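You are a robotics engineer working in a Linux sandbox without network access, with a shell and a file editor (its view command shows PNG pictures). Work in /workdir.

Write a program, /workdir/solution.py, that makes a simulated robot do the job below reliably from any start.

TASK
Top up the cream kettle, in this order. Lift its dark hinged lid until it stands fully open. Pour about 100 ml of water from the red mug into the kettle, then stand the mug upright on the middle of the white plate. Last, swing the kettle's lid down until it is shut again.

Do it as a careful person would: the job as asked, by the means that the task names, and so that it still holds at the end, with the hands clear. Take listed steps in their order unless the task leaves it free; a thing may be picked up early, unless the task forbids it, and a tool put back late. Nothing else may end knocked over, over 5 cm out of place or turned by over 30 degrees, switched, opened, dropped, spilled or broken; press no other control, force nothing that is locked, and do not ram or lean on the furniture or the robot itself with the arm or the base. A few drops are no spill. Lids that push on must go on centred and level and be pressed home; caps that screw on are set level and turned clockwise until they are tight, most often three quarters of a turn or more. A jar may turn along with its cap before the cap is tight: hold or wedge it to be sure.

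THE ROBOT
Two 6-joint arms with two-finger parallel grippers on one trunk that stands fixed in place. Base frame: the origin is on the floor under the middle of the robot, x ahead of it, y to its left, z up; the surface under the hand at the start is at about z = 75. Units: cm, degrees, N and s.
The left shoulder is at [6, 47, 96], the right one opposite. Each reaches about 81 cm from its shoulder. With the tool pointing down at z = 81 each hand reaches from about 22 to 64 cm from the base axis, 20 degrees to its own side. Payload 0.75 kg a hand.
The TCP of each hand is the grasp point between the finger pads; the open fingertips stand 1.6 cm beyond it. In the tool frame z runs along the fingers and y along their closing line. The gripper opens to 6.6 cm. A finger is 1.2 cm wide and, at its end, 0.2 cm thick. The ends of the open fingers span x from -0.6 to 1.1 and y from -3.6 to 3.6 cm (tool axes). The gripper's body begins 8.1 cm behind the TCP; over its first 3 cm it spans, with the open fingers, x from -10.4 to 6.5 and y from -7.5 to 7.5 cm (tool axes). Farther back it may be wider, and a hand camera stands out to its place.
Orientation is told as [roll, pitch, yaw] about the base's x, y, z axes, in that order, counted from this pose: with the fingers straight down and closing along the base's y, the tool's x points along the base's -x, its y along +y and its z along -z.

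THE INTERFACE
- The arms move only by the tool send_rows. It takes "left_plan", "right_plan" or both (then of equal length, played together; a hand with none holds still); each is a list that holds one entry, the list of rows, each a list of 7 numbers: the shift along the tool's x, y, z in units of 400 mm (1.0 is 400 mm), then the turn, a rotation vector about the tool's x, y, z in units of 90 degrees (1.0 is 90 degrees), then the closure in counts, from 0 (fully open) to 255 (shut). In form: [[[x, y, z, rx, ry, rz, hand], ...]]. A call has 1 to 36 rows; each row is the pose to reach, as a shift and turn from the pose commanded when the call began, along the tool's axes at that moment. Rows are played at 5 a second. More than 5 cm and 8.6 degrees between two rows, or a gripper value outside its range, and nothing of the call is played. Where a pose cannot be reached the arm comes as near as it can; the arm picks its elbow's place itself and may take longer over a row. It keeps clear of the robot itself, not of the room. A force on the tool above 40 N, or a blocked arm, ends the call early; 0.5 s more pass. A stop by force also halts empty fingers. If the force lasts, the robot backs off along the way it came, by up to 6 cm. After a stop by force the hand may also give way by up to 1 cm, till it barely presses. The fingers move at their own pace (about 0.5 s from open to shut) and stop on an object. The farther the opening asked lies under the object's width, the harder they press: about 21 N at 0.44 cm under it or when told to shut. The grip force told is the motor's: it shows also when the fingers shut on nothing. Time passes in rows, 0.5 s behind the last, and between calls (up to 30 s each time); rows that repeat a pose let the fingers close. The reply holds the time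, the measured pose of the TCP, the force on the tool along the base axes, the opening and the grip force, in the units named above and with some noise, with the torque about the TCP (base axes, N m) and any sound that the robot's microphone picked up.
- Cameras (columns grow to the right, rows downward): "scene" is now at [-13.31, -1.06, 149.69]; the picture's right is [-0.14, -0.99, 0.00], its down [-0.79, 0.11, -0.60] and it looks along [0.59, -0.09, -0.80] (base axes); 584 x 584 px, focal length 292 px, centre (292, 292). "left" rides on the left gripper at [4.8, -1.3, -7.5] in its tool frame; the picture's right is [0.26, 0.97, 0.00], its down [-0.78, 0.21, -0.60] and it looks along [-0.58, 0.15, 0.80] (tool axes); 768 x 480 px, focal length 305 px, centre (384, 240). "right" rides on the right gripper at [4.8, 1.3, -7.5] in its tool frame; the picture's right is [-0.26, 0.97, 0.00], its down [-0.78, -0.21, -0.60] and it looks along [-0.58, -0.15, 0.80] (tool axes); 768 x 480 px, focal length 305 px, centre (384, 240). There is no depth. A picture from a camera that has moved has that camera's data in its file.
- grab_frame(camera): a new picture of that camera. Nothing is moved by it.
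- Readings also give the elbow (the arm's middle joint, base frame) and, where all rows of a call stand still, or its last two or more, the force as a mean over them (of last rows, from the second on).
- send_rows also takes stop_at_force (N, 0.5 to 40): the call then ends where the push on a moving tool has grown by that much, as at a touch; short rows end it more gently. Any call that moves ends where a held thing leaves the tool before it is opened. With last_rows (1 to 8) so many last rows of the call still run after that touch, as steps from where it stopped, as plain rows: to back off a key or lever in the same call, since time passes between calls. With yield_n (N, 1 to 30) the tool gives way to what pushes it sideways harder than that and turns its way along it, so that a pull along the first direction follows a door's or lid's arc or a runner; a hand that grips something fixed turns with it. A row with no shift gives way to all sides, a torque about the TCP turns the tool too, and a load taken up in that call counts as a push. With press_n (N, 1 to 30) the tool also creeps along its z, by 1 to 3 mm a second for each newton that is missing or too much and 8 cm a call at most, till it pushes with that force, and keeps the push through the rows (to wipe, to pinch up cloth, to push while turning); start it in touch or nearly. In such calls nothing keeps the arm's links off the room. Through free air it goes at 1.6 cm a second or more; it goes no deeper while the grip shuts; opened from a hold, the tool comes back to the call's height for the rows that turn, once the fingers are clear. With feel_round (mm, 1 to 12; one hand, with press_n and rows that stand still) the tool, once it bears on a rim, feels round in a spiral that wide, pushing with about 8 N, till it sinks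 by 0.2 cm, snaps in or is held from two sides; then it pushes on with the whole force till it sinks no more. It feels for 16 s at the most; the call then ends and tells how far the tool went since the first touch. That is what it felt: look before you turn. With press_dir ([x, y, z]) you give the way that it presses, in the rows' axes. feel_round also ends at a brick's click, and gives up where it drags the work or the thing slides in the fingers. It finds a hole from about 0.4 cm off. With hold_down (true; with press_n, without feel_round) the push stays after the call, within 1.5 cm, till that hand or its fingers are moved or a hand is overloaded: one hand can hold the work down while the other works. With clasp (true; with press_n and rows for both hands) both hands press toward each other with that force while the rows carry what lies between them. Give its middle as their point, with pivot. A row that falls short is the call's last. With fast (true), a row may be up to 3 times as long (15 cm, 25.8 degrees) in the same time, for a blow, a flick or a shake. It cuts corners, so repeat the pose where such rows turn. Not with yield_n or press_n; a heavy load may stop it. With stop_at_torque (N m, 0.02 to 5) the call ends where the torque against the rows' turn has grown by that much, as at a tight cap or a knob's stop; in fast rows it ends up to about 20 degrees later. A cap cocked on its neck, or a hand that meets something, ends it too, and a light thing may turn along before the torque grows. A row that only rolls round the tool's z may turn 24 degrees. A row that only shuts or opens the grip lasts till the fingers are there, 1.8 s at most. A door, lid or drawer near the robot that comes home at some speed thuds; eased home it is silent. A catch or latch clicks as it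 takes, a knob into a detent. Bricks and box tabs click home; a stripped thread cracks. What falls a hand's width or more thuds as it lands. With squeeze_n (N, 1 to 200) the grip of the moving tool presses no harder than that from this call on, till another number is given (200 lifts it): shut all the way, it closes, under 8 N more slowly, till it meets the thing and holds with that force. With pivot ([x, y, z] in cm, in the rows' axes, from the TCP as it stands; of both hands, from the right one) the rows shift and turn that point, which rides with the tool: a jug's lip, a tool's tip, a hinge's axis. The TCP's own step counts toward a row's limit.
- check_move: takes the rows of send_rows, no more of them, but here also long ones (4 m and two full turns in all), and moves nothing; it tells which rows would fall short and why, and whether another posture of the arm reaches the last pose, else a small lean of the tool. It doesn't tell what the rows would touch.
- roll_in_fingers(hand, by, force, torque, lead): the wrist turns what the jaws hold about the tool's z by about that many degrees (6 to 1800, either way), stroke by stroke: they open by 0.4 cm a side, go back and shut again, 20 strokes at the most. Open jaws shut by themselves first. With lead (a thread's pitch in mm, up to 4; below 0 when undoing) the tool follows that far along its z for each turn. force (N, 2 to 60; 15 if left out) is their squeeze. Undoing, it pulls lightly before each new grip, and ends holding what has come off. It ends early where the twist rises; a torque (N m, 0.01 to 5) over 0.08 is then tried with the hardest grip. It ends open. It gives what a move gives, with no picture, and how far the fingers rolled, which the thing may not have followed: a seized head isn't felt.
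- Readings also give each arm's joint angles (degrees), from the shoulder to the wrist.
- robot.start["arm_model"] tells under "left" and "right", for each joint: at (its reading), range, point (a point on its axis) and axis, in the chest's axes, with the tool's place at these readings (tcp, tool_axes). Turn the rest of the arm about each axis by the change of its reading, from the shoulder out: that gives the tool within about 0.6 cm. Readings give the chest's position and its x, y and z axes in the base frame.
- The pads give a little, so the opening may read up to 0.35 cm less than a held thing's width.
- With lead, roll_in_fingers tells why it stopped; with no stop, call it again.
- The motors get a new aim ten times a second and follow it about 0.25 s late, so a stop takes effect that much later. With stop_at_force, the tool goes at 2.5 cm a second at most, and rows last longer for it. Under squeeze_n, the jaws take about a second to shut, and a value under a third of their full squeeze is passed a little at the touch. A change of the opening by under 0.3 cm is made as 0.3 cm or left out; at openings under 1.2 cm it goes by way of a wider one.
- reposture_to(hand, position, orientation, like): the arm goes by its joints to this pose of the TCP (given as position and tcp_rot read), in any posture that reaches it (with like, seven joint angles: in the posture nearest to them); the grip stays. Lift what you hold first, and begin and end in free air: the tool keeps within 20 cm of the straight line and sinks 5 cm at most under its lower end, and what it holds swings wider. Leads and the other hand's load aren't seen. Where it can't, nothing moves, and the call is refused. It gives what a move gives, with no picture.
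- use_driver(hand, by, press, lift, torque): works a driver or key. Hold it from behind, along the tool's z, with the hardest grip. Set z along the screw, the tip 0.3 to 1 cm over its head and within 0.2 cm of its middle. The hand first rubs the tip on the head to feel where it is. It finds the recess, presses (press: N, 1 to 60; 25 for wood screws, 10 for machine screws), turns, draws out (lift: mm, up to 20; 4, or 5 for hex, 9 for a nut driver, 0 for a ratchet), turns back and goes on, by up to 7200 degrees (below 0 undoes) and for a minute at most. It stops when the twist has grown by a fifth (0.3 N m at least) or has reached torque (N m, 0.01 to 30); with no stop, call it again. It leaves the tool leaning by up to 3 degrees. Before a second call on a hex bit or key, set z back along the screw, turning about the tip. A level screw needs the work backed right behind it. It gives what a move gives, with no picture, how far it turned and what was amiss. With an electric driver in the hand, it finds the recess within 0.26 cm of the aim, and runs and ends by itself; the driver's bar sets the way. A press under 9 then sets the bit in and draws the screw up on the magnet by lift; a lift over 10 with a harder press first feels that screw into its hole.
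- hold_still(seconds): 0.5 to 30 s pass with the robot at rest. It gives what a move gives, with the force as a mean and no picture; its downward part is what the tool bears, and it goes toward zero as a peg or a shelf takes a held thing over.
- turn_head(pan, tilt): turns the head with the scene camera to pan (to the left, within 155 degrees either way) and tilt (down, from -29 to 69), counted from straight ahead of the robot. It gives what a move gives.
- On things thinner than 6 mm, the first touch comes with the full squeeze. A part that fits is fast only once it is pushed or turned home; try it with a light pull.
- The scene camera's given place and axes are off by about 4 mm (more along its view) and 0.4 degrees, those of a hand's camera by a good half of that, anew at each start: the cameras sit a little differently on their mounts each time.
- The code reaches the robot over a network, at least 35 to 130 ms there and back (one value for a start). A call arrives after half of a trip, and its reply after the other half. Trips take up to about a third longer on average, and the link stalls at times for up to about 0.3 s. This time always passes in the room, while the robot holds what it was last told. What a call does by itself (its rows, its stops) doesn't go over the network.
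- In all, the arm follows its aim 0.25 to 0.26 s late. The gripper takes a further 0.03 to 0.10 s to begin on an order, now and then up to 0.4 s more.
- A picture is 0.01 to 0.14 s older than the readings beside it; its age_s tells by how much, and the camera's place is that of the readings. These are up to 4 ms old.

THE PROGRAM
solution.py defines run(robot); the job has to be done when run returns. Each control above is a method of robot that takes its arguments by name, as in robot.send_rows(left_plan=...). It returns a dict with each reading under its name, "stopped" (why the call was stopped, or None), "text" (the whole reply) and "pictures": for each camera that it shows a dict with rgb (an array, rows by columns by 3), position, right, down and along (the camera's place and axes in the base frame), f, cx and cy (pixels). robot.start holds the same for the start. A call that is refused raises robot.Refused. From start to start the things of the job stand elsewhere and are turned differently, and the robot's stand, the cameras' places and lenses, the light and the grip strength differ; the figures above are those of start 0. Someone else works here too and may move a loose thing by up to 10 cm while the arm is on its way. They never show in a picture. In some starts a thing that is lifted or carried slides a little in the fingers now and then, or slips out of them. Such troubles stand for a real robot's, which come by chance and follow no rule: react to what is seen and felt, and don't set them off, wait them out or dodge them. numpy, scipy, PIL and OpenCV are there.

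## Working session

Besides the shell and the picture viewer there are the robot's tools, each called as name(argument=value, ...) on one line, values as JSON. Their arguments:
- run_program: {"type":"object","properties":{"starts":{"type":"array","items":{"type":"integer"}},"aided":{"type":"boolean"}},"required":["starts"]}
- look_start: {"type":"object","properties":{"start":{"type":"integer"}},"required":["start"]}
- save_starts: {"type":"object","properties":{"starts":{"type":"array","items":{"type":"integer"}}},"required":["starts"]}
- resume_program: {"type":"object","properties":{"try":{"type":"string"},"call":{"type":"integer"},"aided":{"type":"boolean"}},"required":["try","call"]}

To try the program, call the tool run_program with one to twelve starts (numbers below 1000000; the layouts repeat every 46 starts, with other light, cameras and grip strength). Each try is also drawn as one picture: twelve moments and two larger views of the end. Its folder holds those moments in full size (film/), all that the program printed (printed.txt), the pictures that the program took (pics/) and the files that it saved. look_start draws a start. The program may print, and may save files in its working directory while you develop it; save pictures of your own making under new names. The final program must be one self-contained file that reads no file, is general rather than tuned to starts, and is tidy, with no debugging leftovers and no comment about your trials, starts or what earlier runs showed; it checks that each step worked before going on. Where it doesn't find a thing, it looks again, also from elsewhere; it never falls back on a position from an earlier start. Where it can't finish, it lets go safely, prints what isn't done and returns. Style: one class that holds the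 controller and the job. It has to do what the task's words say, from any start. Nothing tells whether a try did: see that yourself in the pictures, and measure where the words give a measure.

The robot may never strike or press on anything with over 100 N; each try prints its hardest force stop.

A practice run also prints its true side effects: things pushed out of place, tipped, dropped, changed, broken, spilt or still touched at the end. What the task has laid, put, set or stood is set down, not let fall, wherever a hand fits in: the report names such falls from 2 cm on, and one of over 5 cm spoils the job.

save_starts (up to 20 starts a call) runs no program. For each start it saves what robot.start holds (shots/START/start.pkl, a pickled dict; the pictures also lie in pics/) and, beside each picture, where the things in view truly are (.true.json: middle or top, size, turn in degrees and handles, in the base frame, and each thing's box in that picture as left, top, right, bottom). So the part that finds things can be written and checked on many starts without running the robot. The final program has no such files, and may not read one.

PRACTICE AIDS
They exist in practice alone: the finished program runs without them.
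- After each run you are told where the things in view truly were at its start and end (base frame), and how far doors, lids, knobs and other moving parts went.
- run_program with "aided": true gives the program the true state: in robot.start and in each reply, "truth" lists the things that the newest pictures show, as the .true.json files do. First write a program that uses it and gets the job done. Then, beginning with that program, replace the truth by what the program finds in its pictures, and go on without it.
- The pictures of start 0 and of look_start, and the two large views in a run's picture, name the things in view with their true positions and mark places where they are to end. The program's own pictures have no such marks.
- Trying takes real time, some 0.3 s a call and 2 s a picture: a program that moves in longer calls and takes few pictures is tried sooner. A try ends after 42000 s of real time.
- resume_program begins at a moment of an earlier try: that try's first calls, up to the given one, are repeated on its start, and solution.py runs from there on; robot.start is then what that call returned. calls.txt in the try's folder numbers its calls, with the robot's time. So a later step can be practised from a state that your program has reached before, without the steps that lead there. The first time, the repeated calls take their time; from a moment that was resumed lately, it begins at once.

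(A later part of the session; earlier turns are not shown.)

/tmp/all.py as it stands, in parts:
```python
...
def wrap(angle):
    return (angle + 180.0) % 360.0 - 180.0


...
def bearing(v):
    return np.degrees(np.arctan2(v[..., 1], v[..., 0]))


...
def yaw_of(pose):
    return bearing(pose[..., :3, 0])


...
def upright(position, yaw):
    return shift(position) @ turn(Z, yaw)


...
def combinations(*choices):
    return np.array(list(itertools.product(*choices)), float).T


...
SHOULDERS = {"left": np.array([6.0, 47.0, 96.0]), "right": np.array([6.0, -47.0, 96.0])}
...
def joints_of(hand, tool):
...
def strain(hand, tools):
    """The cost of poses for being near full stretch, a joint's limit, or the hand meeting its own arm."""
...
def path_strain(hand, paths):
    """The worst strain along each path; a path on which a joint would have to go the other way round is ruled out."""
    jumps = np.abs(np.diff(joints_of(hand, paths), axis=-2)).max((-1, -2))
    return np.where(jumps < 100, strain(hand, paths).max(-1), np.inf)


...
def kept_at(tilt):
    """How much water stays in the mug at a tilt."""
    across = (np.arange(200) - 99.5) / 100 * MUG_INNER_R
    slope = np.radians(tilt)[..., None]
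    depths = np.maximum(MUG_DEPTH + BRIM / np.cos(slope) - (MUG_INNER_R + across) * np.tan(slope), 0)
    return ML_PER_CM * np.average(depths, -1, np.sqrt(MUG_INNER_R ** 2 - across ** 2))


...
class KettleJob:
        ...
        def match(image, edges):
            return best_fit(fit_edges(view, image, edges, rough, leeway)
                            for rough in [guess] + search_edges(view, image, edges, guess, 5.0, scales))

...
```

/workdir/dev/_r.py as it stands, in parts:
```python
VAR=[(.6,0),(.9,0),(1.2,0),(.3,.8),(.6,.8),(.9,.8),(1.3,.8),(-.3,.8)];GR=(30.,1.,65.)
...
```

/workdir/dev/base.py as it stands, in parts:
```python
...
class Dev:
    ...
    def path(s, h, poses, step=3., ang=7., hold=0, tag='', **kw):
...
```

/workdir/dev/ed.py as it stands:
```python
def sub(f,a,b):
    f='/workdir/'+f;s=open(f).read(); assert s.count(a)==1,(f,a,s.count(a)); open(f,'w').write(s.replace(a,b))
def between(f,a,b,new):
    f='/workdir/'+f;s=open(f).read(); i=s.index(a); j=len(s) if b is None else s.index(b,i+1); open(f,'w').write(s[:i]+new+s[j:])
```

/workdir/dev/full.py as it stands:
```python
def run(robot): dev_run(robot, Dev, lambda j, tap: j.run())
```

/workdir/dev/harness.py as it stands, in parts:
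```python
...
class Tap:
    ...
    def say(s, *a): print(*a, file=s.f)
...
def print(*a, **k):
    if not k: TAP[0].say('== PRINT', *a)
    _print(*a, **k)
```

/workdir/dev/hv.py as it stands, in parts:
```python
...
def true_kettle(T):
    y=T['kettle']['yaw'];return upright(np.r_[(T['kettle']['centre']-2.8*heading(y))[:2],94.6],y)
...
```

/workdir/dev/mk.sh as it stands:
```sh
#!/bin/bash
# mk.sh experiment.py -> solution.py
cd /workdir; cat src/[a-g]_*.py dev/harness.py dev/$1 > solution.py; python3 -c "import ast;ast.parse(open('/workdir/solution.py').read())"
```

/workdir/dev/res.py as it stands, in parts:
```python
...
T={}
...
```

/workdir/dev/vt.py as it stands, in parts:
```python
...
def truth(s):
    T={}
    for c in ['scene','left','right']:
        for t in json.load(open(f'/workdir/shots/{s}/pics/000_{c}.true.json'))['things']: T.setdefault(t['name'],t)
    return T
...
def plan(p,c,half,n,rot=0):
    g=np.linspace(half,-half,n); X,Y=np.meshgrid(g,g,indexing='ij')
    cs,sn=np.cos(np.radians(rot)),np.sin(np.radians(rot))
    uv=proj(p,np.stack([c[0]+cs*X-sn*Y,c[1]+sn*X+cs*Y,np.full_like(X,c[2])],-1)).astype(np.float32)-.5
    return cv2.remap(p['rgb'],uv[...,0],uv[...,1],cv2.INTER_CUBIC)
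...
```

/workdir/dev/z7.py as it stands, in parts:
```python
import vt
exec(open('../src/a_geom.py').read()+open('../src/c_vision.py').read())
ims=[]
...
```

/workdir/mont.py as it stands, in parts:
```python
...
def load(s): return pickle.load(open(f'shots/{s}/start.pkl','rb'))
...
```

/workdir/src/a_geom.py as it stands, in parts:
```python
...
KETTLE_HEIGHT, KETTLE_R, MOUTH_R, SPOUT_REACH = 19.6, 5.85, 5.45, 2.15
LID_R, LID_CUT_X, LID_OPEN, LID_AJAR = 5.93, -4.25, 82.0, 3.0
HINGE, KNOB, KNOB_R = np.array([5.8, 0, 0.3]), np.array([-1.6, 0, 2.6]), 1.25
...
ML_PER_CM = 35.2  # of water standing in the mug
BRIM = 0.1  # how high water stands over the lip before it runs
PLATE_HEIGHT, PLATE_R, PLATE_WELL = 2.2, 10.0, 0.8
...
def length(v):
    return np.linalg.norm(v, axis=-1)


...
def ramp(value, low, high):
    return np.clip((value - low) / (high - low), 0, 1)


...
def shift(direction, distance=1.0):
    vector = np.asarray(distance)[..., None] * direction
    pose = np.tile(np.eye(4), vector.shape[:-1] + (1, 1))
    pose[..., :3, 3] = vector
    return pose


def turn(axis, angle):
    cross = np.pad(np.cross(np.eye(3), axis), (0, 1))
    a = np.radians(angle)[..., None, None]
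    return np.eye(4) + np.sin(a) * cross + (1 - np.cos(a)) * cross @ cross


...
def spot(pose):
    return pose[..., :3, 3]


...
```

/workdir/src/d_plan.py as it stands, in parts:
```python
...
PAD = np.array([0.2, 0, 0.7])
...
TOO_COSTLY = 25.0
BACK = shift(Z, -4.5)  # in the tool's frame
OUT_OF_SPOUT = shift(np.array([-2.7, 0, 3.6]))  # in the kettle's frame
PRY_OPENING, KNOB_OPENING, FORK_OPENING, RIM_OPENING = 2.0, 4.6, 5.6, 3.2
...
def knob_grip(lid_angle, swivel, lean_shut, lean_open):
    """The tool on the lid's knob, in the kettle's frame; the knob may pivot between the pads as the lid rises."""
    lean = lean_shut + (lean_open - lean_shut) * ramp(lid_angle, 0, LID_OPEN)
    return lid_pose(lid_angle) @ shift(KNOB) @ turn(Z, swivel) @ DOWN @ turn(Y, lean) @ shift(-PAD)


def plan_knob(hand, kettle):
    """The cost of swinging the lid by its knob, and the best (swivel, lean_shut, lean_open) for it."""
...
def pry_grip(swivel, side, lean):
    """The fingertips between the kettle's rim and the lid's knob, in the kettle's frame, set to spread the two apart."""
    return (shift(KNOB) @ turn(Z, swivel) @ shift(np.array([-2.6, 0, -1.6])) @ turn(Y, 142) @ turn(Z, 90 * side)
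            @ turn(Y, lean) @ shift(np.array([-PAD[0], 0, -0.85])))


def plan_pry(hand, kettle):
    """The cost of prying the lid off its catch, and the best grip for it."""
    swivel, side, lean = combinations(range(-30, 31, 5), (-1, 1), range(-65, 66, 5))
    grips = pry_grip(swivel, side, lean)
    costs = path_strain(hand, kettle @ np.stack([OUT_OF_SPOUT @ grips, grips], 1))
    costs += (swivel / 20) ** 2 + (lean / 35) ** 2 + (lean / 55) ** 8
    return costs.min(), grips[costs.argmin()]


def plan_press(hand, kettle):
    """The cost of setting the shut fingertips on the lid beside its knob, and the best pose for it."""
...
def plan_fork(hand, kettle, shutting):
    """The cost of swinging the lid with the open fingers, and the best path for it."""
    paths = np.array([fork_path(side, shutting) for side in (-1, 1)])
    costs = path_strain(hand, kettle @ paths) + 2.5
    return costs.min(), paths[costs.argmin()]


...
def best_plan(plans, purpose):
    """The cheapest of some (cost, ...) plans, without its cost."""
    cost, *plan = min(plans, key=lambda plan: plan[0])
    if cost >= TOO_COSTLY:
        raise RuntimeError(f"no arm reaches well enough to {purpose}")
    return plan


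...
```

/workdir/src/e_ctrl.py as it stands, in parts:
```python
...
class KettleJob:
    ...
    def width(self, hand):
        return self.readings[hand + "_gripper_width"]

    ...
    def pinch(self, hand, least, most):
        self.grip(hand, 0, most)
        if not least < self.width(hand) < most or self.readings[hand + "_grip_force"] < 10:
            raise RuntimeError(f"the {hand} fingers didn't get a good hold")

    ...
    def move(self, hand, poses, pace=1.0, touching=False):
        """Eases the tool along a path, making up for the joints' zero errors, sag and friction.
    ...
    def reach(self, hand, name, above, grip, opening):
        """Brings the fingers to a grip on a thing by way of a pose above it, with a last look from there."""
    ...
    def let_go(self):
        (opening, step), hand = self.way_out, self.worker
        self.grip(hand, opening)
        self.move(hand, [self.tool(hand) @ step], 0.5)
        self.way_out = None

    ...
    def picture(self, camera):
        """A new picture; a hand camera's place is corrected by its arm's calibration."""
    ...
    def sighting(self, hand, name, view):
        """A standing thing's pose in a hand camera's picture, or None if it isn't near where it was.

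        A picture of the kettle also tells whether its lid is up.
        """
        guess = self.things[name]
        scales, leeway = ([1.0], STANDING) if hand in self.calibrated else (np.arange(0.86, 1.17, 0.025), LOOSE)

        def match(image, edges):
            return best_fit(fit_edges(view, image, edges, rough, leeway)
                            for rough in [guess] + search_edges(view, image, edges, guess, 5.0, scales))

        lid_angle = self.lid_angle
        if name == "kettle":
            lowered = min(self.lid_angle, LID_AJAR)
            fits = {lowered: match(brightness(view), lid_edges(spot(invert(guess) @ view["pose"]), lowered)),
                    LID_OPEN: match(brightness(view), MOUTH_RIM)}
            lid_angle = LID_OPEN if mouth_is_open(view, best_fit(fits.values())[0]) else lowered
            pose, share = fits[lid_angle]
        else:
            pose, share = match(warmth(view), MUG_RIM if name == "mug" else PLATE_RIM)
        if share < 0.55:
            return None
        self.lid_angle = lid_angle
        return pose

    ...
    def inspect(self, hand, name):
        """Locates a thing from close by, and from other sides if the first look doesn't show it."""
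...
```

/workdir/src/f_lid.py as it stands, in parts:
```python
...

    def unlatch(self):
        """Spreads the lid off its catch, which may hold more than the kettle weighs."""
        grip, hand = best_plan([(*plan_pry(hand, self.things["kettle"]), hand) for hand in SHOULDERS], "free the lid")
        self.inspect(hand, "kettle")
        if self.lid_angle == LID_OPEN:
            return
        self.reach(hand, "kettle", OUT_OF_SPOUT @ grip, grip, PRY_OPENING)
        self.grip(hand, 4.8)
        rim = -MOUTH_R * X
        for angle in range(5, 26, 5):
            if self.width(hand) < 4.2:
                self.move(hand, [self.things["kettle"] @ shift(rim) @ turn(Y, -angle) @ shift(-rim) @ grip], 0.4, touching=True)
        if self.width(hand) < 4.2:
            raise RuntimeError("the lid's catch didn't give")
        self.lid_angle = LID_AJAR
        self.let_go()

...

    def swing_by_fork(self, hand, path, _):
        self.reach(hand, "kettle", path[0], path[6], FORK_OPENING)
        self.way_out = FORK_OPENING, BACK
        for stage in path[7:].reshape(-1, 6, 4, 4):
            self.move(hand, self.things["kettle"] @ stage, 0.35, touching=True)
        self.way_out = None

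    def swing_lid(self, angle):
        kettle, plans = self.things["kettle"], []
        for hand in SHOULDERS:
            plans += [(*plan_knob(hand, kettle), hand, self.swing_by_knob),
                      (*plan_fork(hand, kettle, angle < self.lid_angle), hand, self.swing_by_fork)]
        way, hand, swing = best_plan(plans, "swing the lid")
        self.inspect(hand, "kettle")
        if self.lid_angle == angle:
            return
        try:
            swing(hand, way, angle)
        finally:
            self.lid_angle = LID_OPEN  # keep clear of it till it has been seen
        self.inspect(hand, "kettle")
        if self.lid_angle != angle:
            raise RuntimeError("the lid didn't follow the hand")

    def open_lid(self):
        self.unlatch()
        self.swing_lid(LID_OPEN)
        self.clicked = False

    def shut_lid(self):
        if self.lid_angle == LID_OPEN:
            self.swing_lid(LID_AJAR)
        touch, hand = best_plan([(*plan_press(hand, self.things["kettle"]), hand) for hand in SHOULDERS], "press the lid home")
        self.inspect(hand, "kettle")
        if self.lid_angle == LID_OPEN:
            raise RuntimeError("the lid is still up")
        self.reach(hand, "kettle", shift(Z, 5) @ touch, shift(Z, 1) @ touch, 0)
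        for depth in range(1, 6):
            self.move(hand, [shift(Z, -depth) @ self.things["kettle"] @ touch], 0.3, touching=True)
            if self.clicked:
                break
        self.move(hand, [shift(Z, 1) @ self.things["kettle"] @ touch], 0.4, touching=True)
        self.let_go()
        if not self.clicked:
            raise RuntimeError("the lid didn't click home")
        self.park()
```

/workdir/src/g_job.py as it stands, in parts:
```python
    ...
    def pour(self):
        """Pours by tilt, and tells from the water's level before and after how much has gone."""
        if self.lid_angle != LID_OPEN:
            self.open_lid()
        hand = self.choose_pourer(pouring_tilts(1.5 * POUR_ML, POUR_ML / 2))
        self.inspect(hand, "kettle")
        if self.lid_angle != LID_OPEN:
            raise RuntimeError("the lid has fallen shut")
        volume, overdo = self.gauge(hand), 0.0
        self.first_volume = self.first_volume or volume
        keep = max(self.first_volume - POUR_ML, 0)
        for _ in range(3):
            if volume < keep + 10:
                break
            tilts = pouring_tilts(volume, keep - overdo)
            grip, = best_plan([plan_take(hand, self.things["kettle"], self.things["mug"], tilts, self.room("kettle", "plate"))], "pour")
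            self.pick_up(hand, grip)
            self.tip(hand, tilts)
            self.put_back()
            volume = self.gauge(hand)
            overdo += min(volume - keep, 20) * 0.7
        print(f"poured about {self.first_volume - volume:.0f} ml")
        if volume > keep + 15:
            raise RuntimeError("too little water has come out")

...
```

```bash
cd /workdir/dev; cat > q24.py <<'E'
import re,glob,sys
exec(''.join(open(f).read() for f in sorted(glob.glob('/workdir/src/[a-d]_*.py'))))
R=[]
for f in sorted(glob.glob('/workdir/runs/%s*/dev.txt'%sys.argv[1])):
    g=None;tilt=None
    for l in open(f):
        m=re.match(r'== gauge (\d+)',l)
        if m:
            v=int(m[1])
            if tilt and g and tilt>62: print(f.split('/')[-2],g,'->',v,'tilt',tilt,true,'model %.0f'%kept_at(np.array(tilt)),'poured',g-v);R.append((tilt,v))
            g=v;tilt=None
        m=re.search(r'== hold.*tilt ([\d.]+)(?: sh [\d.]+ (\d+))?',l)
        if m and float(m[1])>(tilt or 0): tilt=float(m[1]);true=m[2]
R=np.array(R)
for BRIM in (.1,.15,.2,.25,.3,.35):
    d=kept_at(R[:,0])-R[:,1];print(BRIM,d.mean().round(1),d.std().round(1))
E
python3 q24.py 0[23]
```

```text
020_start9 135 -> 28 tilt 81.9 81 model 20 poured 107
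021_start13 154 -> 41 tilt 76.3 77 model 40 poured 113
021_start20 149 -> 70 tilt 71.3 71 model 61 poured 79
021_start34 154 -> 14 tilt 83.8 84 model 14 poured 140
022_start2 132 -> 45 tilt 75.2 75 model 44 poured 87
022_start2 45 -> 26 tilt 79.4 81 model 28 poured 19
022_start21 125 -> 25 tilt 81.8 81 model 20 poured 100
022_start3 140 -> 43 tilt 74.2 75 model 48 poured 97
022_start31 131 -> 39 tilt 77.8 78 model 34 poured 92
022_start35 143 -> 51 tilt 75.6 75 model 43 poured 92
022_start7 143 -> 40 tilt 68.9 71 model 72 poured 103
027_start10 140 -> 47 tilt 75.8 75 model 42 poured 93
027_start34 146 -> 43 tilt 69.1 71 model 71 poured 103
027_start48 142 -> 44 tilt 73.1 74 model 53 poured 98
027_start49 133 -> 40 tilt 77.5 77 model 35 poured 93
027_start77 128 -> 43 tilt 79.0 78 model 30 poured 85
027_start77 43 -> 26 tilt 82.2 83 model 19 poured 17
031_start25 132 -> 55 tilt 74.9 75 model 45 poured 77
031_start25 55 -> 44 tilt 77.1 77 model 37 poured 11
031_start25 45 -> 37 tilt 78.9 79 model 30 poured 8
031_start29 135 -> 40 tilt 77.2 77 model 36 poured 95
031_start48 143 -> 44 tilt 75.2 75 model 44 poured 99
031_start56 128 -> 38 tilt 78.1 78 model 33 poured 90
031_start67 146 -> 51 tilt 74.9 74 model 45 poured 95
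031_start80 142 -> 51 tilt 74.0 75 model 49 poured 91
0.1 -1.2 10.5
0.15 1.0 10.6
0.2 3.3 10.8
0.25 5.6 10.9
0.3 8.0 11.0
0.35 10.4 11.1
```

```bash
cd /workdir/dev; cat > q25.py <<'E'
import pickle,glob,sys,numpy as np
for f in sorted(glob.glob('/workdir/runs/%s*/log.pkl'%sys.argv[1])):
    try: L=pickle.load(open(f,'rb'))
    except Exception: continue
    P={}
    for n,x in enumerate(L):
        t,r=x
        for o in r.get('truth') or []:
            if 'centre' not in o or (o['name']=='mug' and abs(o['size'][1]-7.8)>.05) or 'lid' in o['name']: continue
            c=np.array(o['centre']);k=(o['name'],tuple(o['size']))
            J=r.get('job') or {}
            if k in P and np.linalg.norm(c-P[k][0])>1.5 and not(o['name']=='mug' and (J.get('holder') or P[k][1])): print(f.split('/')[-2],n,t,o['name'],P[k][0],c)
            P[k]=c,J.get('holder')
E
python3 q25.py 0[23] | head -30
```

```text
Traceback (most recent call last):
  File "/workdir/dev/q25.py", line 10, in <module>
    c=np.array(o['centre']);k=(o['name'],tuple(o['size']))
                                               ~^^^^^^^^
KeyError: 'size'
```

```bash
cd /workdir/dev; sed -i "s/if 'centre' not in o or/if 'centre' not in o or 'size' not in o or/" q25.py; python3 q25.py 0[123] | head -30 | cut -c1-150
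```

```text
015_start4 32 body>swing_by_knob>move kettle [60.3 25.8 85.4] [61.8 29.  85.9]
015_start4 33 body>swing_by_knob>move kettle [61.8 29.  85.9] [62.8 28.5 84.8]
016_start14 39 body>move kettle [53.5 26.  85.4] [53.9 27.8 85.1]
027_start10 55 swing_by_knob>let_go>grip kettle [57.4 19.4 85.3] [58.8 19.7 84.8]
027_start34 245 visit>travel>move kettle [51.3 23.5 84.8] [48.  23.1 84.8]
027_start48 78 swing_lid>swing_by_knob>move kettle [51.8 16.  84.8] [51.  17.3 85.3]
027_start77 54 visit>travel>move egg [92.4 47.3 77.8] [92.4 43.3 77.8]
027_start77 258 reach>travel>move egg [92.4 43.3 77.8] [92.4 47.3 77.8]
031_start80 134 visit>travel>move egg [92.4 53.3 77.8] [92.4 57.3 77.8]
031_start80 250 reach>travel>move egg [92.4 57.3 77.8] [92.4 53.3 77.8]
```

```bash
cd /workdir/dev; grep -nE "^(23[6-9]|24[0-9]) " ../runs/027_start34/dev.txt | cut -c1-210; cat ../runs/027_start34/printed.txt; ls ../runs/027_start34
```

```text
306:236 set_down>let_go>grip r t 729.2 [ 27.6 -29.5  82.7] e [-0.4 -0.  -0.1] F [2 2 2] w 3.23 | lid 81.9 K [51.3,23.5,84.8] 178.0 0 M [30.1,-33.4,80.2] -105.0 0 
307:237 set_down>let_go>move r t 731.4 [ 27.6 -29.3  89.5] e [-0.4  0.2  0.4] F [ 0 -1 -9] w 3.23 | lid 81.9 K [51.3,23.5,84.8] 178.0 0 M [30.1,-33.4,80.2] -105.0 0 
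308:238 park>travel>move r t 736.5 [ 34.4 -56.1 114.6] e [-0.2  0.2 -0.4] F [-11   3 -12] w 3.23 | lid 81.9 K [51.3,23.5,84.8] 178.0 0 M [30.1,-33.4,80.2] -105.0 0 
309:239 stand_mug_on_plate>survey>survey PIC 64 scene
312:240 swing_lid>inspect>visit PIC 65 left
313:241 visit>travel>move l t 744.9 [ 49.   43.3 108.3] e [-7.3 13.9  5.7] F [-15   0  -7] w 6.6 | lid 81.9 K [51.3,23.5,84.8] 178.0 0 M [30.1,-33.4,80.2] -105.0 0 
314:242 visit>travel>move l t 750.2 [ 56.3  28.6 102.2] e [-0.  -0.8 -0.4] F [-23   5  -9] w 6.6 | lid 81.9 K [51.3,23.5,84.8] 178.0 0 M [30.1,-33.4,80.2] -105.0 0 
315:243 swing_lid>inspect>locate PIC 66 left
318:244 shut_lid>inspect>visit PIC 67 left
319:245 visit>travel>move l t 757.3 [ 50.6  27.3 102.2] e [ 0.2  0.4 -0.1] F [20 -4  6] w 6.55 | lid 82.0 K [48.0,23.1,84.8] -150.0 0 M [30.1,-33.4,80.2] -105.0 0 
320:246 shut_lid>inspect>locate PIC 68 left
322:247 reach>travel>move l t 760.2 [ 50.7  29.1 109.6] e [-0.1 -0.5 -0.1] F [-1 -2 -9] w 0.0 | lid 82.0 K [48.0,23.1,84.8] -150.0 0 M [30.1,-33.4,80.2] -105.0 0 
323:248 reach>travel>move l t 761.9 [ 53.6  26.9 101.7] e [ 0.  -0.2  0. ] F [1 1 6] w 0.0 | lid 82.0 K [48.0,23.1,84.8] -150.0 0 M [30.1,-33.4,80.2] -105.0 0 
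324:249 shut_lid>reach>locate PIC 69 left
trouble: the mug doesn't sit well in the fingers
poured about 102 ml
trouble: the left arm was stopped: stopped in row 5 (left hand): the force on the tool passed its limit at 42 N (the readings are from after the stop); the commanded pose is now the measured one
done
calls.txt
dev.txt
film.png
log.pkl
printed.txt
rgb00.pkl
rgb01.pkl
rgb02.pkl
solution.py
```

```bash
cd /workdir/dev; cat > _e.py <<'E'
from ed import *
sub('src/a_geom.py','BRIM = 0.1 ','BRIM = 0.2 ')
sub('src/d_plan.py','''    return (shift(KNOB) @ turn(Z, swivel) @ shift(np.array([-2.6, 0, -1.6])) @ turn(Y, 142) @ turn(Z, 90 * side)
            @ turn(Y, lean) @ shift(np.array([-PAD[0], 0, -0.85])))''',
'''    off_lid_edge = shift(X, -(swivel / 48) ** 2)
    return (off_lid_edge @ shift(KNOB) @ turn(Z, swivel) @ shift(np.array([-2.6, 0, -1.6])) @ turn(Y, 142) @ turn(Z, 90 * side)
            @ turn(Y, lean) @ shift(np.array([-PAD[0], 0, -0.85])))''')
sub('src/e_ctrl.py','''        if share < 0.55:
            return None
''','''        surprise = ramp(length(spot(pose) - spot(guess)), 1.5, 3.5) if hand in self.calibrated else 0
        if share < 0.55 + 0.15 * surprise:
            return None
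''')
between('src/f_lid.py','    def unlatch','    def swing_by_fork','''    def prepare(self, purpose, plans):
        """Looks at the kettle with the hand that has the best of some plans for it, then plans anew for what it saw."""
        hand, = best_plan([(plan[0], hand) for hand in SHOULDERS for plan in plans(hand, self.things["kettle"])], purpose)
        self.inspect(hand, "kettle")
        return hand, *best_plan(plans(hand, self.things["kettle"]), purpose)

    def unlatch(self):
        """Spreads the lid off its catch, which may hold more than the kettle weighs, and levers if the fingers stall."""
        hand, grip = self.prepare("free the lid", lambda hand, kettle: [plan_pry(hand, kettle)])
        if self.lid_angle == LID_OPEN:
            return
        self.reach(hand, "kettle", OUT_OF_SPOUT @ grip, grip, PRY_OPENING)
        self.grip(hand, 4.8)
        rim, freed = -MOUTH_R * X, 3.95
        for angle in range(5, 26, 5):
            if self.width(hand) < freed:
                self.move(hand, [self.things["kettle"] @ shift(rim) @ turn(Y, -angle) @ shift(-rim) @ grip], 0.4, touching=True)
        if self.width(hand) < freed:
            raise RuntimeError("the lid's catch didn't give")
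        self.lid_angle = LID_AJAR
        self.let_go()

    def swing_by_knob(self, hand, grip, angle):
        hold = knob_grip(self.lid_angle, *grip)
        self.reach(hand, "kettle", hold @ BACK, hold, KNOB_OPENING)
        self.pinch(hand, 1.85, 2.9)
        self.grip(hand, min(self.width(hand), 2.18) - 0.12)  # lightly, so that the knob can pivot
        arc = np.linspace(self.lid_angle, angle + 5 * np.sign(angle - self.lid_angle), 20)
        self.move(hand, self.things["kettle"] @ knob_grip(arc[1:], *grip), 0.5, touching=True)
        self.let_go()

''')
between('src/f_lid.py','        kettle, plans = self.things','        if self.lid_angle == angle:','''        hand, way, swing = self.prepare("swing the lid", lambda hand, kettle: [
            (*plan_knob(hand, kettle), self.swing_by_knob), (*plan_fork(hand, kettle, angle < LID_OPEN), self.swing_by_fork)])
''')
between('src/f_lid.py','        touch, hand = best_plan','        if self.lid_angle == LID_OPEN:\n            raise','''        hand, touch = self.prepare("press the lid home", lambda hand, kettle: [plan_press(hand, kettle)])
''')
sub('src/g_job.py','volume < keep + 10','volume < keep + 12')
E
python3 _e.py
cat > r8.py <<'E'

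def body(j, tap):
    global pry_grip
    j.overview=j.picture('scene');j.confirm=lambda n:None;P=pry_grip
    for out in (0,.5,0):
        pry_grip=lambda *a:shift(X,-out)@P(*a)
        j.lid_angle=0.
        try: j.unlatch()
        except RuntimeError as e: print(e);j.let_go()
        tap.say('== VAR',out,tap.truth()[:50])
        if tap.T['kettle lid']['now']>1:
            j.clicked=False;j.lid_angle=LID_AJAR;p=j.park;j.park=lambda:None;j.shut_lid();j.park=p
E
python3 res.py 031_start56 26 r8.py
```

```text
(no output)
```

resume_program(try="031_start56", call=26, aided=true)

```text
start 56: the program ran to its end; ended at 143 s after 31 calls; force stops 0; side effects: none; picture: runs/035_start56/film.png
truly, at the start (base frame, cm): kettle lid middle [61.9, 18.9, 94.9], turned to -0.0 degrees (shut 0.0, open 82.0); mug middle [37.5, -3.7, 79.7], turned -166.0 degrees; kettle middle [59.1, 18.6, 84.8], turned -173.0 degrees; side plate middle [33.9, -23.0, 76.1], turned -89.0 degrees
truly, at the end (base frame, cm): kettle lid middle [62.0, 18.9, 94.9], turned to -0.0 degrees (shut 0.0, open 82.0); mug middle [37.5, -3.7, 79.7], turned -166.0 degrees; kettle middle [59.2, 18.7, 84.8], turned -175.0 degrees; side plate middle [33.9, -23.0, 76.1], turned -89.0 degrees; mug middle [78.9, 21.3, 79.8], turned -20.0 degrees; salt drum lid middle [86.5, 35.5, 92.8], turned -65.0 degrees; kettle switch middle [55.9, 28.1, 77.2], turned to 0.0 degrees (shut 0.0, open 14.0); lid middle [62.0, 47.0, 85.3], turned -80.0 degrees; salt drum middle [86.5, 35.5, 84.0], turned -65.0 degrees; choc spread jar middle [62.0, 47.0, 80.5], turned -80.0 degrees; chocolate-smeared mug middle [94.5, 15.8, 79.8], turned -39.0 degrees; steel mixing bowl middle [82.6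, -3.5, 80.2], turned -90.0 degrees; checked tea towel middle [72.9, -10.7, 75.2], its own corners [[67.0, -29.5, 75.1], [66.9, -29.4, 75.3], [92.4, -13.5, 75.3], [92.5, -13.6, 75.1]], 51% lying open
truly, parts that move: kettle lid turns from 0 (shut) to 82 (open) degrees: -0 at the start, -0 to 4.8 on the way, -0 at the end; kettle switch turns from 0 (shut) to 14 (open) degrees: -0 at the start, -0 to -0 on the way, 0 at the end
no arm reaches well enough to free the lid
                  ~~~~~~~~^^
  File "solution.py", line 1000, in let_go
    (opening, step), hand = self.way_out, self.worker
    ^^^^^^^^^^^^^^^
TypeError: cannot unpack non-iterable NoneType object
```

```bash
cd /workdir/dev; grep -E "^==|unlatch" ../runs/035_start56/dev.txt | cut -c1-170 | head -30; cat kset.py | head -30; cat lay.py | head -20
```

```text
== plan free the lid 11.2 left
== plan free the lid 10.7
7 unlatch>reach>locate PIC 3 left
14 body>unlatch>grip l t 107.1 [66.1 21.6 96.6] e [ 0.1 -0.7  1. ] F [-1  6 13] w 4.44 | lid 4.8 K [59.2,18.7,84.8] -175.0 0 M [37.5,-3.7,79.7] -166.0 0 
15 unlatch>let_go>grip l t 109.5 [66.3 21.9 96. ] e [ 0.2 -0.4  0.3] F [ 7  3 11] w 1.99 | lid 2.9 K [59.2,18.6,84.8] -175.0 0 M [37.5,-3.7,79.7] -166.0 0 
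16 unlatch>let_go>move l t 111.3 [68.4 21.1 98. ] e [-0.8 -1.9 -1.7] F [-28   2   0] w 1.96 | lid 2.9 K [59.2,18.7,84.8] -175.0 0 M [37.5,-3.7,79.7] -166.0 0 
== VAR 0 | lid 2.9 K [59.2,18.7,84.8] -175.0 0 M [37.5,-3.7
== plan press the lid home 2.0 left
== plan press the lid home 2.2
== PRINT no arm reaches well enough to free the lid
    try: j.unlatch()
  File "solution.py", line 1135, in unlatch
== PRINT                   ~~~~~~~~^^
from hv import *
import pickle,os
def kset(FIRST='016'):
    S=[]
    for f in sorted(glob.glob('/workdir/runs/0[1-9]*/log.pkl')):
        run=f.split('/')[-2]
        if run<FIRST or '023'<=run<'027' or '028'<=run<'031': continue
        try: P=vt.pics(run)
        except Exception as e: print(run,e);continue
        JJ=[p['job'] for p in P if p['job'] and 'calibrated' in p['job']]
        if not JJ: continue
        J=JJ[-1]
        for i,p in enumerate(P):
            if p['cam']=='scene' or p['cam'] not in J['calibrated'] or 'kettle' not in p['T'] or not p['tag'].endswith(('locate','calibrate')): continue
            q=corrected(p,J);k=true_kettle(p['T']);c=spot(invert(k)@q['pose'])
            if length(c)>27 or p['T']['kettle']['tilt']>1: continue
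            u=project(q,spot(k))
            if not(60<u[0]<708 and 20<u[1]<460) or 'gauge' in p['tag'] or 'pick' in p['tag']: continue
            q.update(run=run,i=i,k=k,c=c,lid=p['T']['kettle lid']['now']);S.append(q)
    return S
from hv import *
for s in range(36):
    T=vt.truth(s);d=vt.load(s);k=true_kettle(T);m=true_mug(T);p=T['side plate']['centre']
    L=np.array([6,47,96]);Rr=np.array([6,-47,96])
    print(f"{s:2d} K {k[0][0]:.0f},{k[0][1]:.0f} y{T['kettle']['yaw']:5.0f} dL {np.hypot(*(k[0]-L)[:2]):.0f} dR {np.hypot(*(k[0]-Rr)[:2]):.0f} relL {wrap(T['kettle']['yaw']-bearing(k[0]-L)):5.0f} relR {wrap(T['kettle']['yaw']-bearing(k[0]-Rr)):5.0f}| M {m[0][0]:.0f},{m[0][1]:.0f} y{T['mug']['yaw']:5.0f} dL {np.hypot(*(m[0]-L)[:2]):.0f} dR {np.hypot(*(m[0]-Rr)[:2]):.0f} dK {np.hypot(*(m[0]-k[0])[:2]):.0f}| P {p[0]:.0f},{p[1]:.0f} dL {np.hypot(*(p-L)[:2]):.0f} dR {np.hypot(*(p-Rr)[:2]):.0f} dM {np.hypot(*(p-m[0])[:2]):.0f}| hands {np.round(d['left_position']).astype(int)} {np.round(d['right_position']).astype(int)}")
```

```bash
cd /workdir/dev; cat > q26.py <<'E'
import glob,pickle
exec(''.join(open(f).read() for f in sorted(glob.glob('/workdir/src/[a-d]_*.py'))))
np.set_printoptions(precision=1,suppress=True,linewidth=200)
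L=pickle.load(open('/workdir/runs/035_start56/log.pkl','rb'))
for n in (4,14,len(L)-1): k=L[n][1]['job']['things']['kettle'];print(spot(k),yaw_of(k))
for n in range(4,17):
    r=L[n][1]
    if 'left_joint angles' in r: print(n,L[n][0],r['left_joint angles'],r['left_force'])
def pp(hand,kettle,out,sw=30,ln=65):
    swivel, side, lean = combinations(range(-sw, sw+1, 5), (-1, 1), range(-ln, ln+1, 5))
    grips = pry_grip(swivel, side, lean)
    P=kettle @ np.stack([shift(np.array(out)) @ grips, grips], 1)
    s = path_strain(hand, P)
    costs = s+(swivel / 20) ** 2 + (lean / 35) ** 2 + (lean / 55) ** 8
    i=costs.argmin();return '%.1f(%.1f) s%d l%d e%d'%(costs[i],s[i],swivel[i],lean[i],joints_of(hand,P[i,0])[2])
for x,y,yaw in [(62,19,-173),(62.5,19.8,-174),(62.5,19.8,-178),(63,19,-178),(64,19,-180),(64,19,170),(62,19,160),(62,19,153)]:
    k=upright(np.array([x,y,94.6]),yaw)
    print(x,y,yaw,'|',pp('left',k,[-2.7,0,3.6]),'|',pp('left',k,[-2,0,2.7]),'|',pp('left',k,[-2,0,2.7],45),'|',pp('left',k,[-2,0,2.7],45,80),'| knob %.1f'%plan_knob('left',k)[0])
E
python3 q26.py; python3 - <<'E'
import sys;sys.path.insert(0,'/workdir/dev')
from hv import *
for s in range(36):
    k=true_kettle(vt.truth(s));c=[plan_pry(h,k)[0] for h in SHOULDERS]
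    d=spot(k)-SHOULDERS['left']
    if min(c)>2: print(s,spot(k).round(1),round(yaw_of(k)),'d %.0f rel %.0f'%(length(d),wrap(yaw_of(k)-bearing(d))),np.round(c,1))
E
```

```text
[62.4 19.7 94.6] -173.9440572053623
[62.4 19.8 94.5] -173.72478419277394
[62.6 20.  94.4] -176.88239742414342
5 reach>travel>move [6.7, 32.5, 0.0, 54.2, 66.7, 66.0, 141.9] [-20.9, 2.5, -5.4]
6 reach>travel>move [7.6, 50.0, 0.0, 48.8, 72.7, 60.6, 128.7] [-26.3, 4.2, 0.5]
8 reach>settle>move [8.1, 48.9, 0.0, 54.3, 75.0, 59.3, 124.1] [29.1, -3.2, -3.3]
9 reach>settle>move [7.9, 47.9, 0.0, 56.1, 74.8, 59.3, 123.5] [27.4, -4.4, -4.0]
10 reach>settle>move [8.1, 45.3, 0.0, 64.0, 79.4, 57.2, 116.4] [26.9, -1.8, -2.1]
11 reach>settle>move [8.1, 45.2, 0.0, 64.1, 79.4, 57.2, 116.2] [-0.4, 2.4, 5.4]
12 reach>settle>move [8.1, 45.5, 0.0, 63.2, 78.3, 57.7, 117.1] [-12.9, 5.1, 7.2]
13 reach>settle>move [8.1, 45.6, 0.0, 63.5, 79.2, 57.5, 116.5] [11.4, 5.5, 14.4]
14 body>unlatch>grip [8.2, 45.4, 0.0, 63.7, 80.0, 57.3, 117.8] [-0.7, 5.6, 13.4]
15 unlatch>let_go>grip [8.1, 45.9, 0.0, 63.6, 79.2, 56.8, 116.3] [7.0, 3.0, 10.9]
16 unlatch>let_go>move [8.5, 51.1, 0.0, 48.7, 71.7, 60.1, 129.1] [-27.9, 2.4, 0.1]
62 19 -173 | 9.8(0.3) s30 l65 e51 | 8.9(1.7) s30 l60 e47 | 7.5(0.0) s40 l55 e54 | 7.5(0.0) s40 l55 e54 | knob 1.0
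62.5 19.8 -174 | 11.5(2.0) s30 l65 e46 | 9.8(0.3) s30 l65 e51 | 7.8(0.4) s40 l55 e50 | 7.8(0.4) s40 l55 e50 | knob 1.0
62.5 19.8 -178 | inf(inf) s-30 l-65 e11 | 22.9(13.4) s30 l65 e43 | 8.8(0.3) s45 l55 e51 | 8.8(0.3) s45 l55 e51 | knob 1.2
63 19 -178 | inf(inf) s-30 l-65 e11 | inf(inf) s-30 l-65 e11 | 9.8(0.9) s40 l60 e48 | 9.8(0.9) s40 l60 e48 | knob 1.2
64 19 -180 | inf(inf) s-30 l-65 e11 | inf(inf) s-30 l-65 e11 | 11.6(1.6) s45 l60 e47 | 11.6(1.6) s45 l60 e47 | knob 1.2
64 19 170 | inf(inf) s-30 l-65 e11 | inf(inf) s-30 l-65 e11 | inf(inf) s-45 l-65 e11 | 20.5(4.5) s45 l70 e45 | knob 1.2
62 19 160 | inf(inf) s-30 l-65 e11 | inf(inf) s-30 l-65 e11 | inf(inf) s-45 l-65 e11 | 26.2(4.6) s45 l75 e45 | knob 0.9
62 19 153 | inf(inf) s-30 l-65 e11 | inf(inf) s-30 l-65 e11 | inf(inf) s-45 l-65 e11 | 944.8(914.5) s-45 l80 e39 | knob 0.9
2 [52.6 13.5 94.6] 112 d 57 rel 148 [5.5 3.1]
3 [52.4 11.2 94.6] 146 d 59 rel -176 [inf 6.2]
7 [53.3 18.8 94.6] 109 d 55 rel 140 [3.4 inf]
9 [50.  18.4 94.6] 108 d 52 rel 141 [ 2.6 10.5]
10 [61.9 18.9 94.6] -173 d 63 rel -146 [9.7 inf]
18 [54.3 10.4 94.6] 115 d 61 rel 152 [10.   2.2]
34 [54.2 23.1 94.6] 175 d 54 rel -159 [5.7 inf]
```

```bash
cd /workdir/dev; cat > _e.py <<'E'
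from ed import *
sub('src/d_plan.py','[-2.7, 0, 3.6]','[-2.1, 0, 2.8]')
sub('src/d_plan.py','range(-30, 31, 5), (-1, 1), range(-65, 66, 5)','range(-45, 46, 5), (-1, 1), range(-70, 71, 5)')
sub('src/f_lid.py','''        self.unlatch()
        self.swing_lid''','''        if min(plan_pry(hand, self.things["kettle"])[0] for hand in SHOULDERS) < TOO_COSTLY:
            self.unlatch()
        self.swing_lid''')
E
python3 _e.py
python3 - <<'E'
import sys;sys.path.insert(0,'/workdir/dev')
from hv import *
k=upright(np.array([62.4,19.7,94.6]),-174)
for s in(-1,1): print(s,strain('left',k@pry_grip(40,s,55)),strain('left',k@pry_grip(40,s,-55)))
E
cat > r8.py <<'E'

def body(j, tap):
    global plan_pry
    j.overview=j.picture('scene');j.confirm=lambda n:None
    for out,sw,ln in ((0,40,55),(0,45,60),(-.3,40,55),(.5,30,65)):
        def plan_pry(h,k):
            G=np.array([shift(X,-out)@pry_grip(sw,s,l) for s in(-1,1) for l in (ln,-ln)]);c=strain(h,k@G);return c.min(),G[c.argmin()]
        j.lid_angle=0.
        try: j.unlatch()
        except RuntimeError as e:
            print(e)
            if j.way_out: j.let_go()
        tap.say('== VAR',out,sw,ln,tap.truth()[:50])
        if tap.T['kettle lid']['now']>1:
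            j.clicked=False;j.lid_angle=LID_AJAR;p=j.park;j.park=lambda:None;j.shut_lid();j.park=p
E
python3 res.py 031_start56 26 r8.py
```

```text
-1 inf 0.0
1 0.0 inf
```

resume_program(try="031_start56", call=26, aided=true)

```text
start 56: the program ran to its end; ended at 286 s after 93 calls; force stops 0; side effects: none; picture: runs/036_start56/film.png
truly, at the start (base frame, cm): kettle lid middle [61.9, 18.9, 94.9], turned to -0.0 degrees (shut 0.0, open 82.0); mug middle [37.5, -3.7, 79.7], turned -166.0 degrees; kettle middle [59.1, 18.6, 84.8], turned -173.0 degrees; side plate middle [33.9, -23.0, 76.1], turned -89.0 degrees
truly, at the end (base frame, cm): kettle lid middle [61.9, 20.1, 94.9], turned to -0.0 degrees (shut 0.0, open 82.0); mug middle [37.5, -3.7, 79.7], turned -166.0 degrees; kettle middle [59.1, 19.8, 84.8], turned -173.0 degrees; side plate middle [33.9, -23.0, 76.1], turned -89.0 degrees; mug middle [78.9, 21.3, 79.8], turned -20.0 degrees; salt drum lid middle [86.5, 35.5, 92.8], turned -65.0 degrees; kettle switch middle [55.5, 29.1, 77.2], turned to 0.0 degrees (shut 0.0, open 14.0); salt drum middle [86.5, 35.5, 84.0], turned -65.0 degrees; lid middle [62.0, 47.0, 85.3], turned -80.0 degrees; choc spread jar middle [62.0, 47.0, 80.5], turned -80.0 degrees; chocolate-smeared mug middle [94.5, 15.8, 79.8], turned -39.0 degrees; steel mixing bowl middle [82.6, -3.5, 80.2], turned -90.0 degrees; checked tea towel middle [72.9, -10.7, 75.2], its own corners [[67.0, -29.5, 75.1], [66.9, -29.4, 75.3], [92.4, -13.5, 75.3], [92.5, -13.6, 75.1]], 51% lying open; dessert spoon middle [107.5, 17.7, 80.2], turned -116.0 degrees
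truly, parts that move: kettle lid turns from 0 (shut) to 82 (open) degrees: -0 at the start, -0 to 2.9 on the way, -0 at the end; kettle switch turns from 0 (shut) to 14 (open) degrees: -0 at the start, -0 to -0 on the way, 0 at the end
```

```bash
cd /workdir/dev; grep -E "^== [VP]|unlatch>(grip|move)" ../runs/036_start56/dev.txt | cut -c1-150 | head -30
```

```text
13 body>unlatch>grip l t 112.1 [66.5 21.3 96.6] e [-0.2 -1.2  0.9] F [-6  5 11] w 3.15 | lid 0.3 K [59.1,18.8,84.8] -173.0 0 M [37.5,-3.7,79.7] -166.0
14 body>unlatch>move l t 113.7 [66.7 21.3 97.3] e [-0.1 -1.3  1.5] F [-20   4   9] w 4.69 | lid 2.9 K [59.1,18.8,84.8] -174.0 0 M [37.5,-3.7,79.7] -16
== VAR 0 40 55 | lid 2.9 K [59.1,18.9,84.8] -174.0 0 M [37.5,-3.7
45 body>unlatch>grip l t 174.9 [66.1 21.7 97.1] e [-0.3 -1.1  1.1] F [-2  2 13] w 4.58 | lid -0.0 K [59.1,18.9,84.8] -173.0 0 M [37.5,-3.7,79.7] -166.
== VAR 0 45 60 | lid -0.0 K [59.1,19.0,84.8] -172.0 0 M [37.5,-3.
60 body>unlatch>grip l t 220.4 [66.2 22.2 96.6] e [-0.1 -0.9  0.9] F [-6  4 12] w 3.29 | lid 0.2 K [59.0,19.1,84.8] -171.0 0 M [37.5,-3.7,79.7] -166.0
61 body>unlatch>move l t 222.0 [66.3 22.3 97.3] e [-0.1 -0.8  1.4] F [-14   3   9] w 4.69 | lid 2.9 K [59.0,19.1,84.8] -171.0 0 M [37.5,-3.7,79.7] -16
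== VAR -0.3 40 55 | lid 2.9 K [59.0,19.2,84.8] -171.0 0 M [37.5,-3.7
91 body>unlatch>grip l t 282.2 [66.3 22.3 97.1] e [-0.4 -1.2  1.1] F [-2  0 11] w 4.58 | lid -0.0 K [59.2,19.7,84.9] -174.0 0 M [37.5,-3.7,79.7] -166.
== VAR 0.5 30 65 | lid -0.0 K [59.1,19.8,84.8] -173.0 0 M [37.5,-3.
```

```bash
cd /workdir/dev; cat > _e.py <<'E'
from ed import *
sub('src/d_plan.py','range(-45, 46, 5), (-1, 1), range(-70, 71, 5)','range(-40, 41, 5), (-1, 1), range(-70, 71, 5)')
E
python3 _e.py; grep -n "OUT_OF_SPOUT =\|range(-40, 41, 5)" ../src/d_plan.py; sed -n 1,70p ../src/f_lid.py | grep -n "def \|prepare"; ls ../runs | sed -E 's/.*start//' | awk '{print $1%46}' | sort -n | uniq -c | tr '\n' ' '; ls -d ../runs/0[23]* | sed -E 's/.*start//' | awk '{print $1%46}' | sort -nu | tr '\n' ' '; ./mk.sh full.py
```

```text
7:OUT_OF_SPOUT = shift(np.array([-2.1, 0, 2.8]))  # in the kettle's frame
55:    swivel, side, lean = combinations(range(-40, 41, 5), (-1, 1), range(-70, 71, 5))
3:    def prepare(self, purpose, plans):
9:    def unlatch(self):
11:        hand, grip = self.prepare("free the lid", lambda hand, kettle: [plan_pry(hand, kettle)])
25:    def swing_by_knob(self, hand, grip, angle):
34:    def swing_by_fork(self, hand, path, _):
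41:    def swing_lid(self, angle):
42:        hand, way, swing = self.prepare("swing the lid", lambda hand, kettle: [
54:    def open_lid(self):
60:    def shut_lid(self):
63:        hand, touch = self.prepare("press the lid home", lambda hand, kettle: [plan_press(hand, kettle)])
      7 0       4 1       8 2       6 3       4 4       1 6       2 7       1 8       1 9       8 10       1 11       2 12       4 13       3 14       1 16       6 20       4 21       1 22       1 24       1 25       1 27       1 28       1 29       2 31       1 32       4 33       4 34       1 35 2 3 7 9 10 11 13 20 21 25 29 31 34 35 
```

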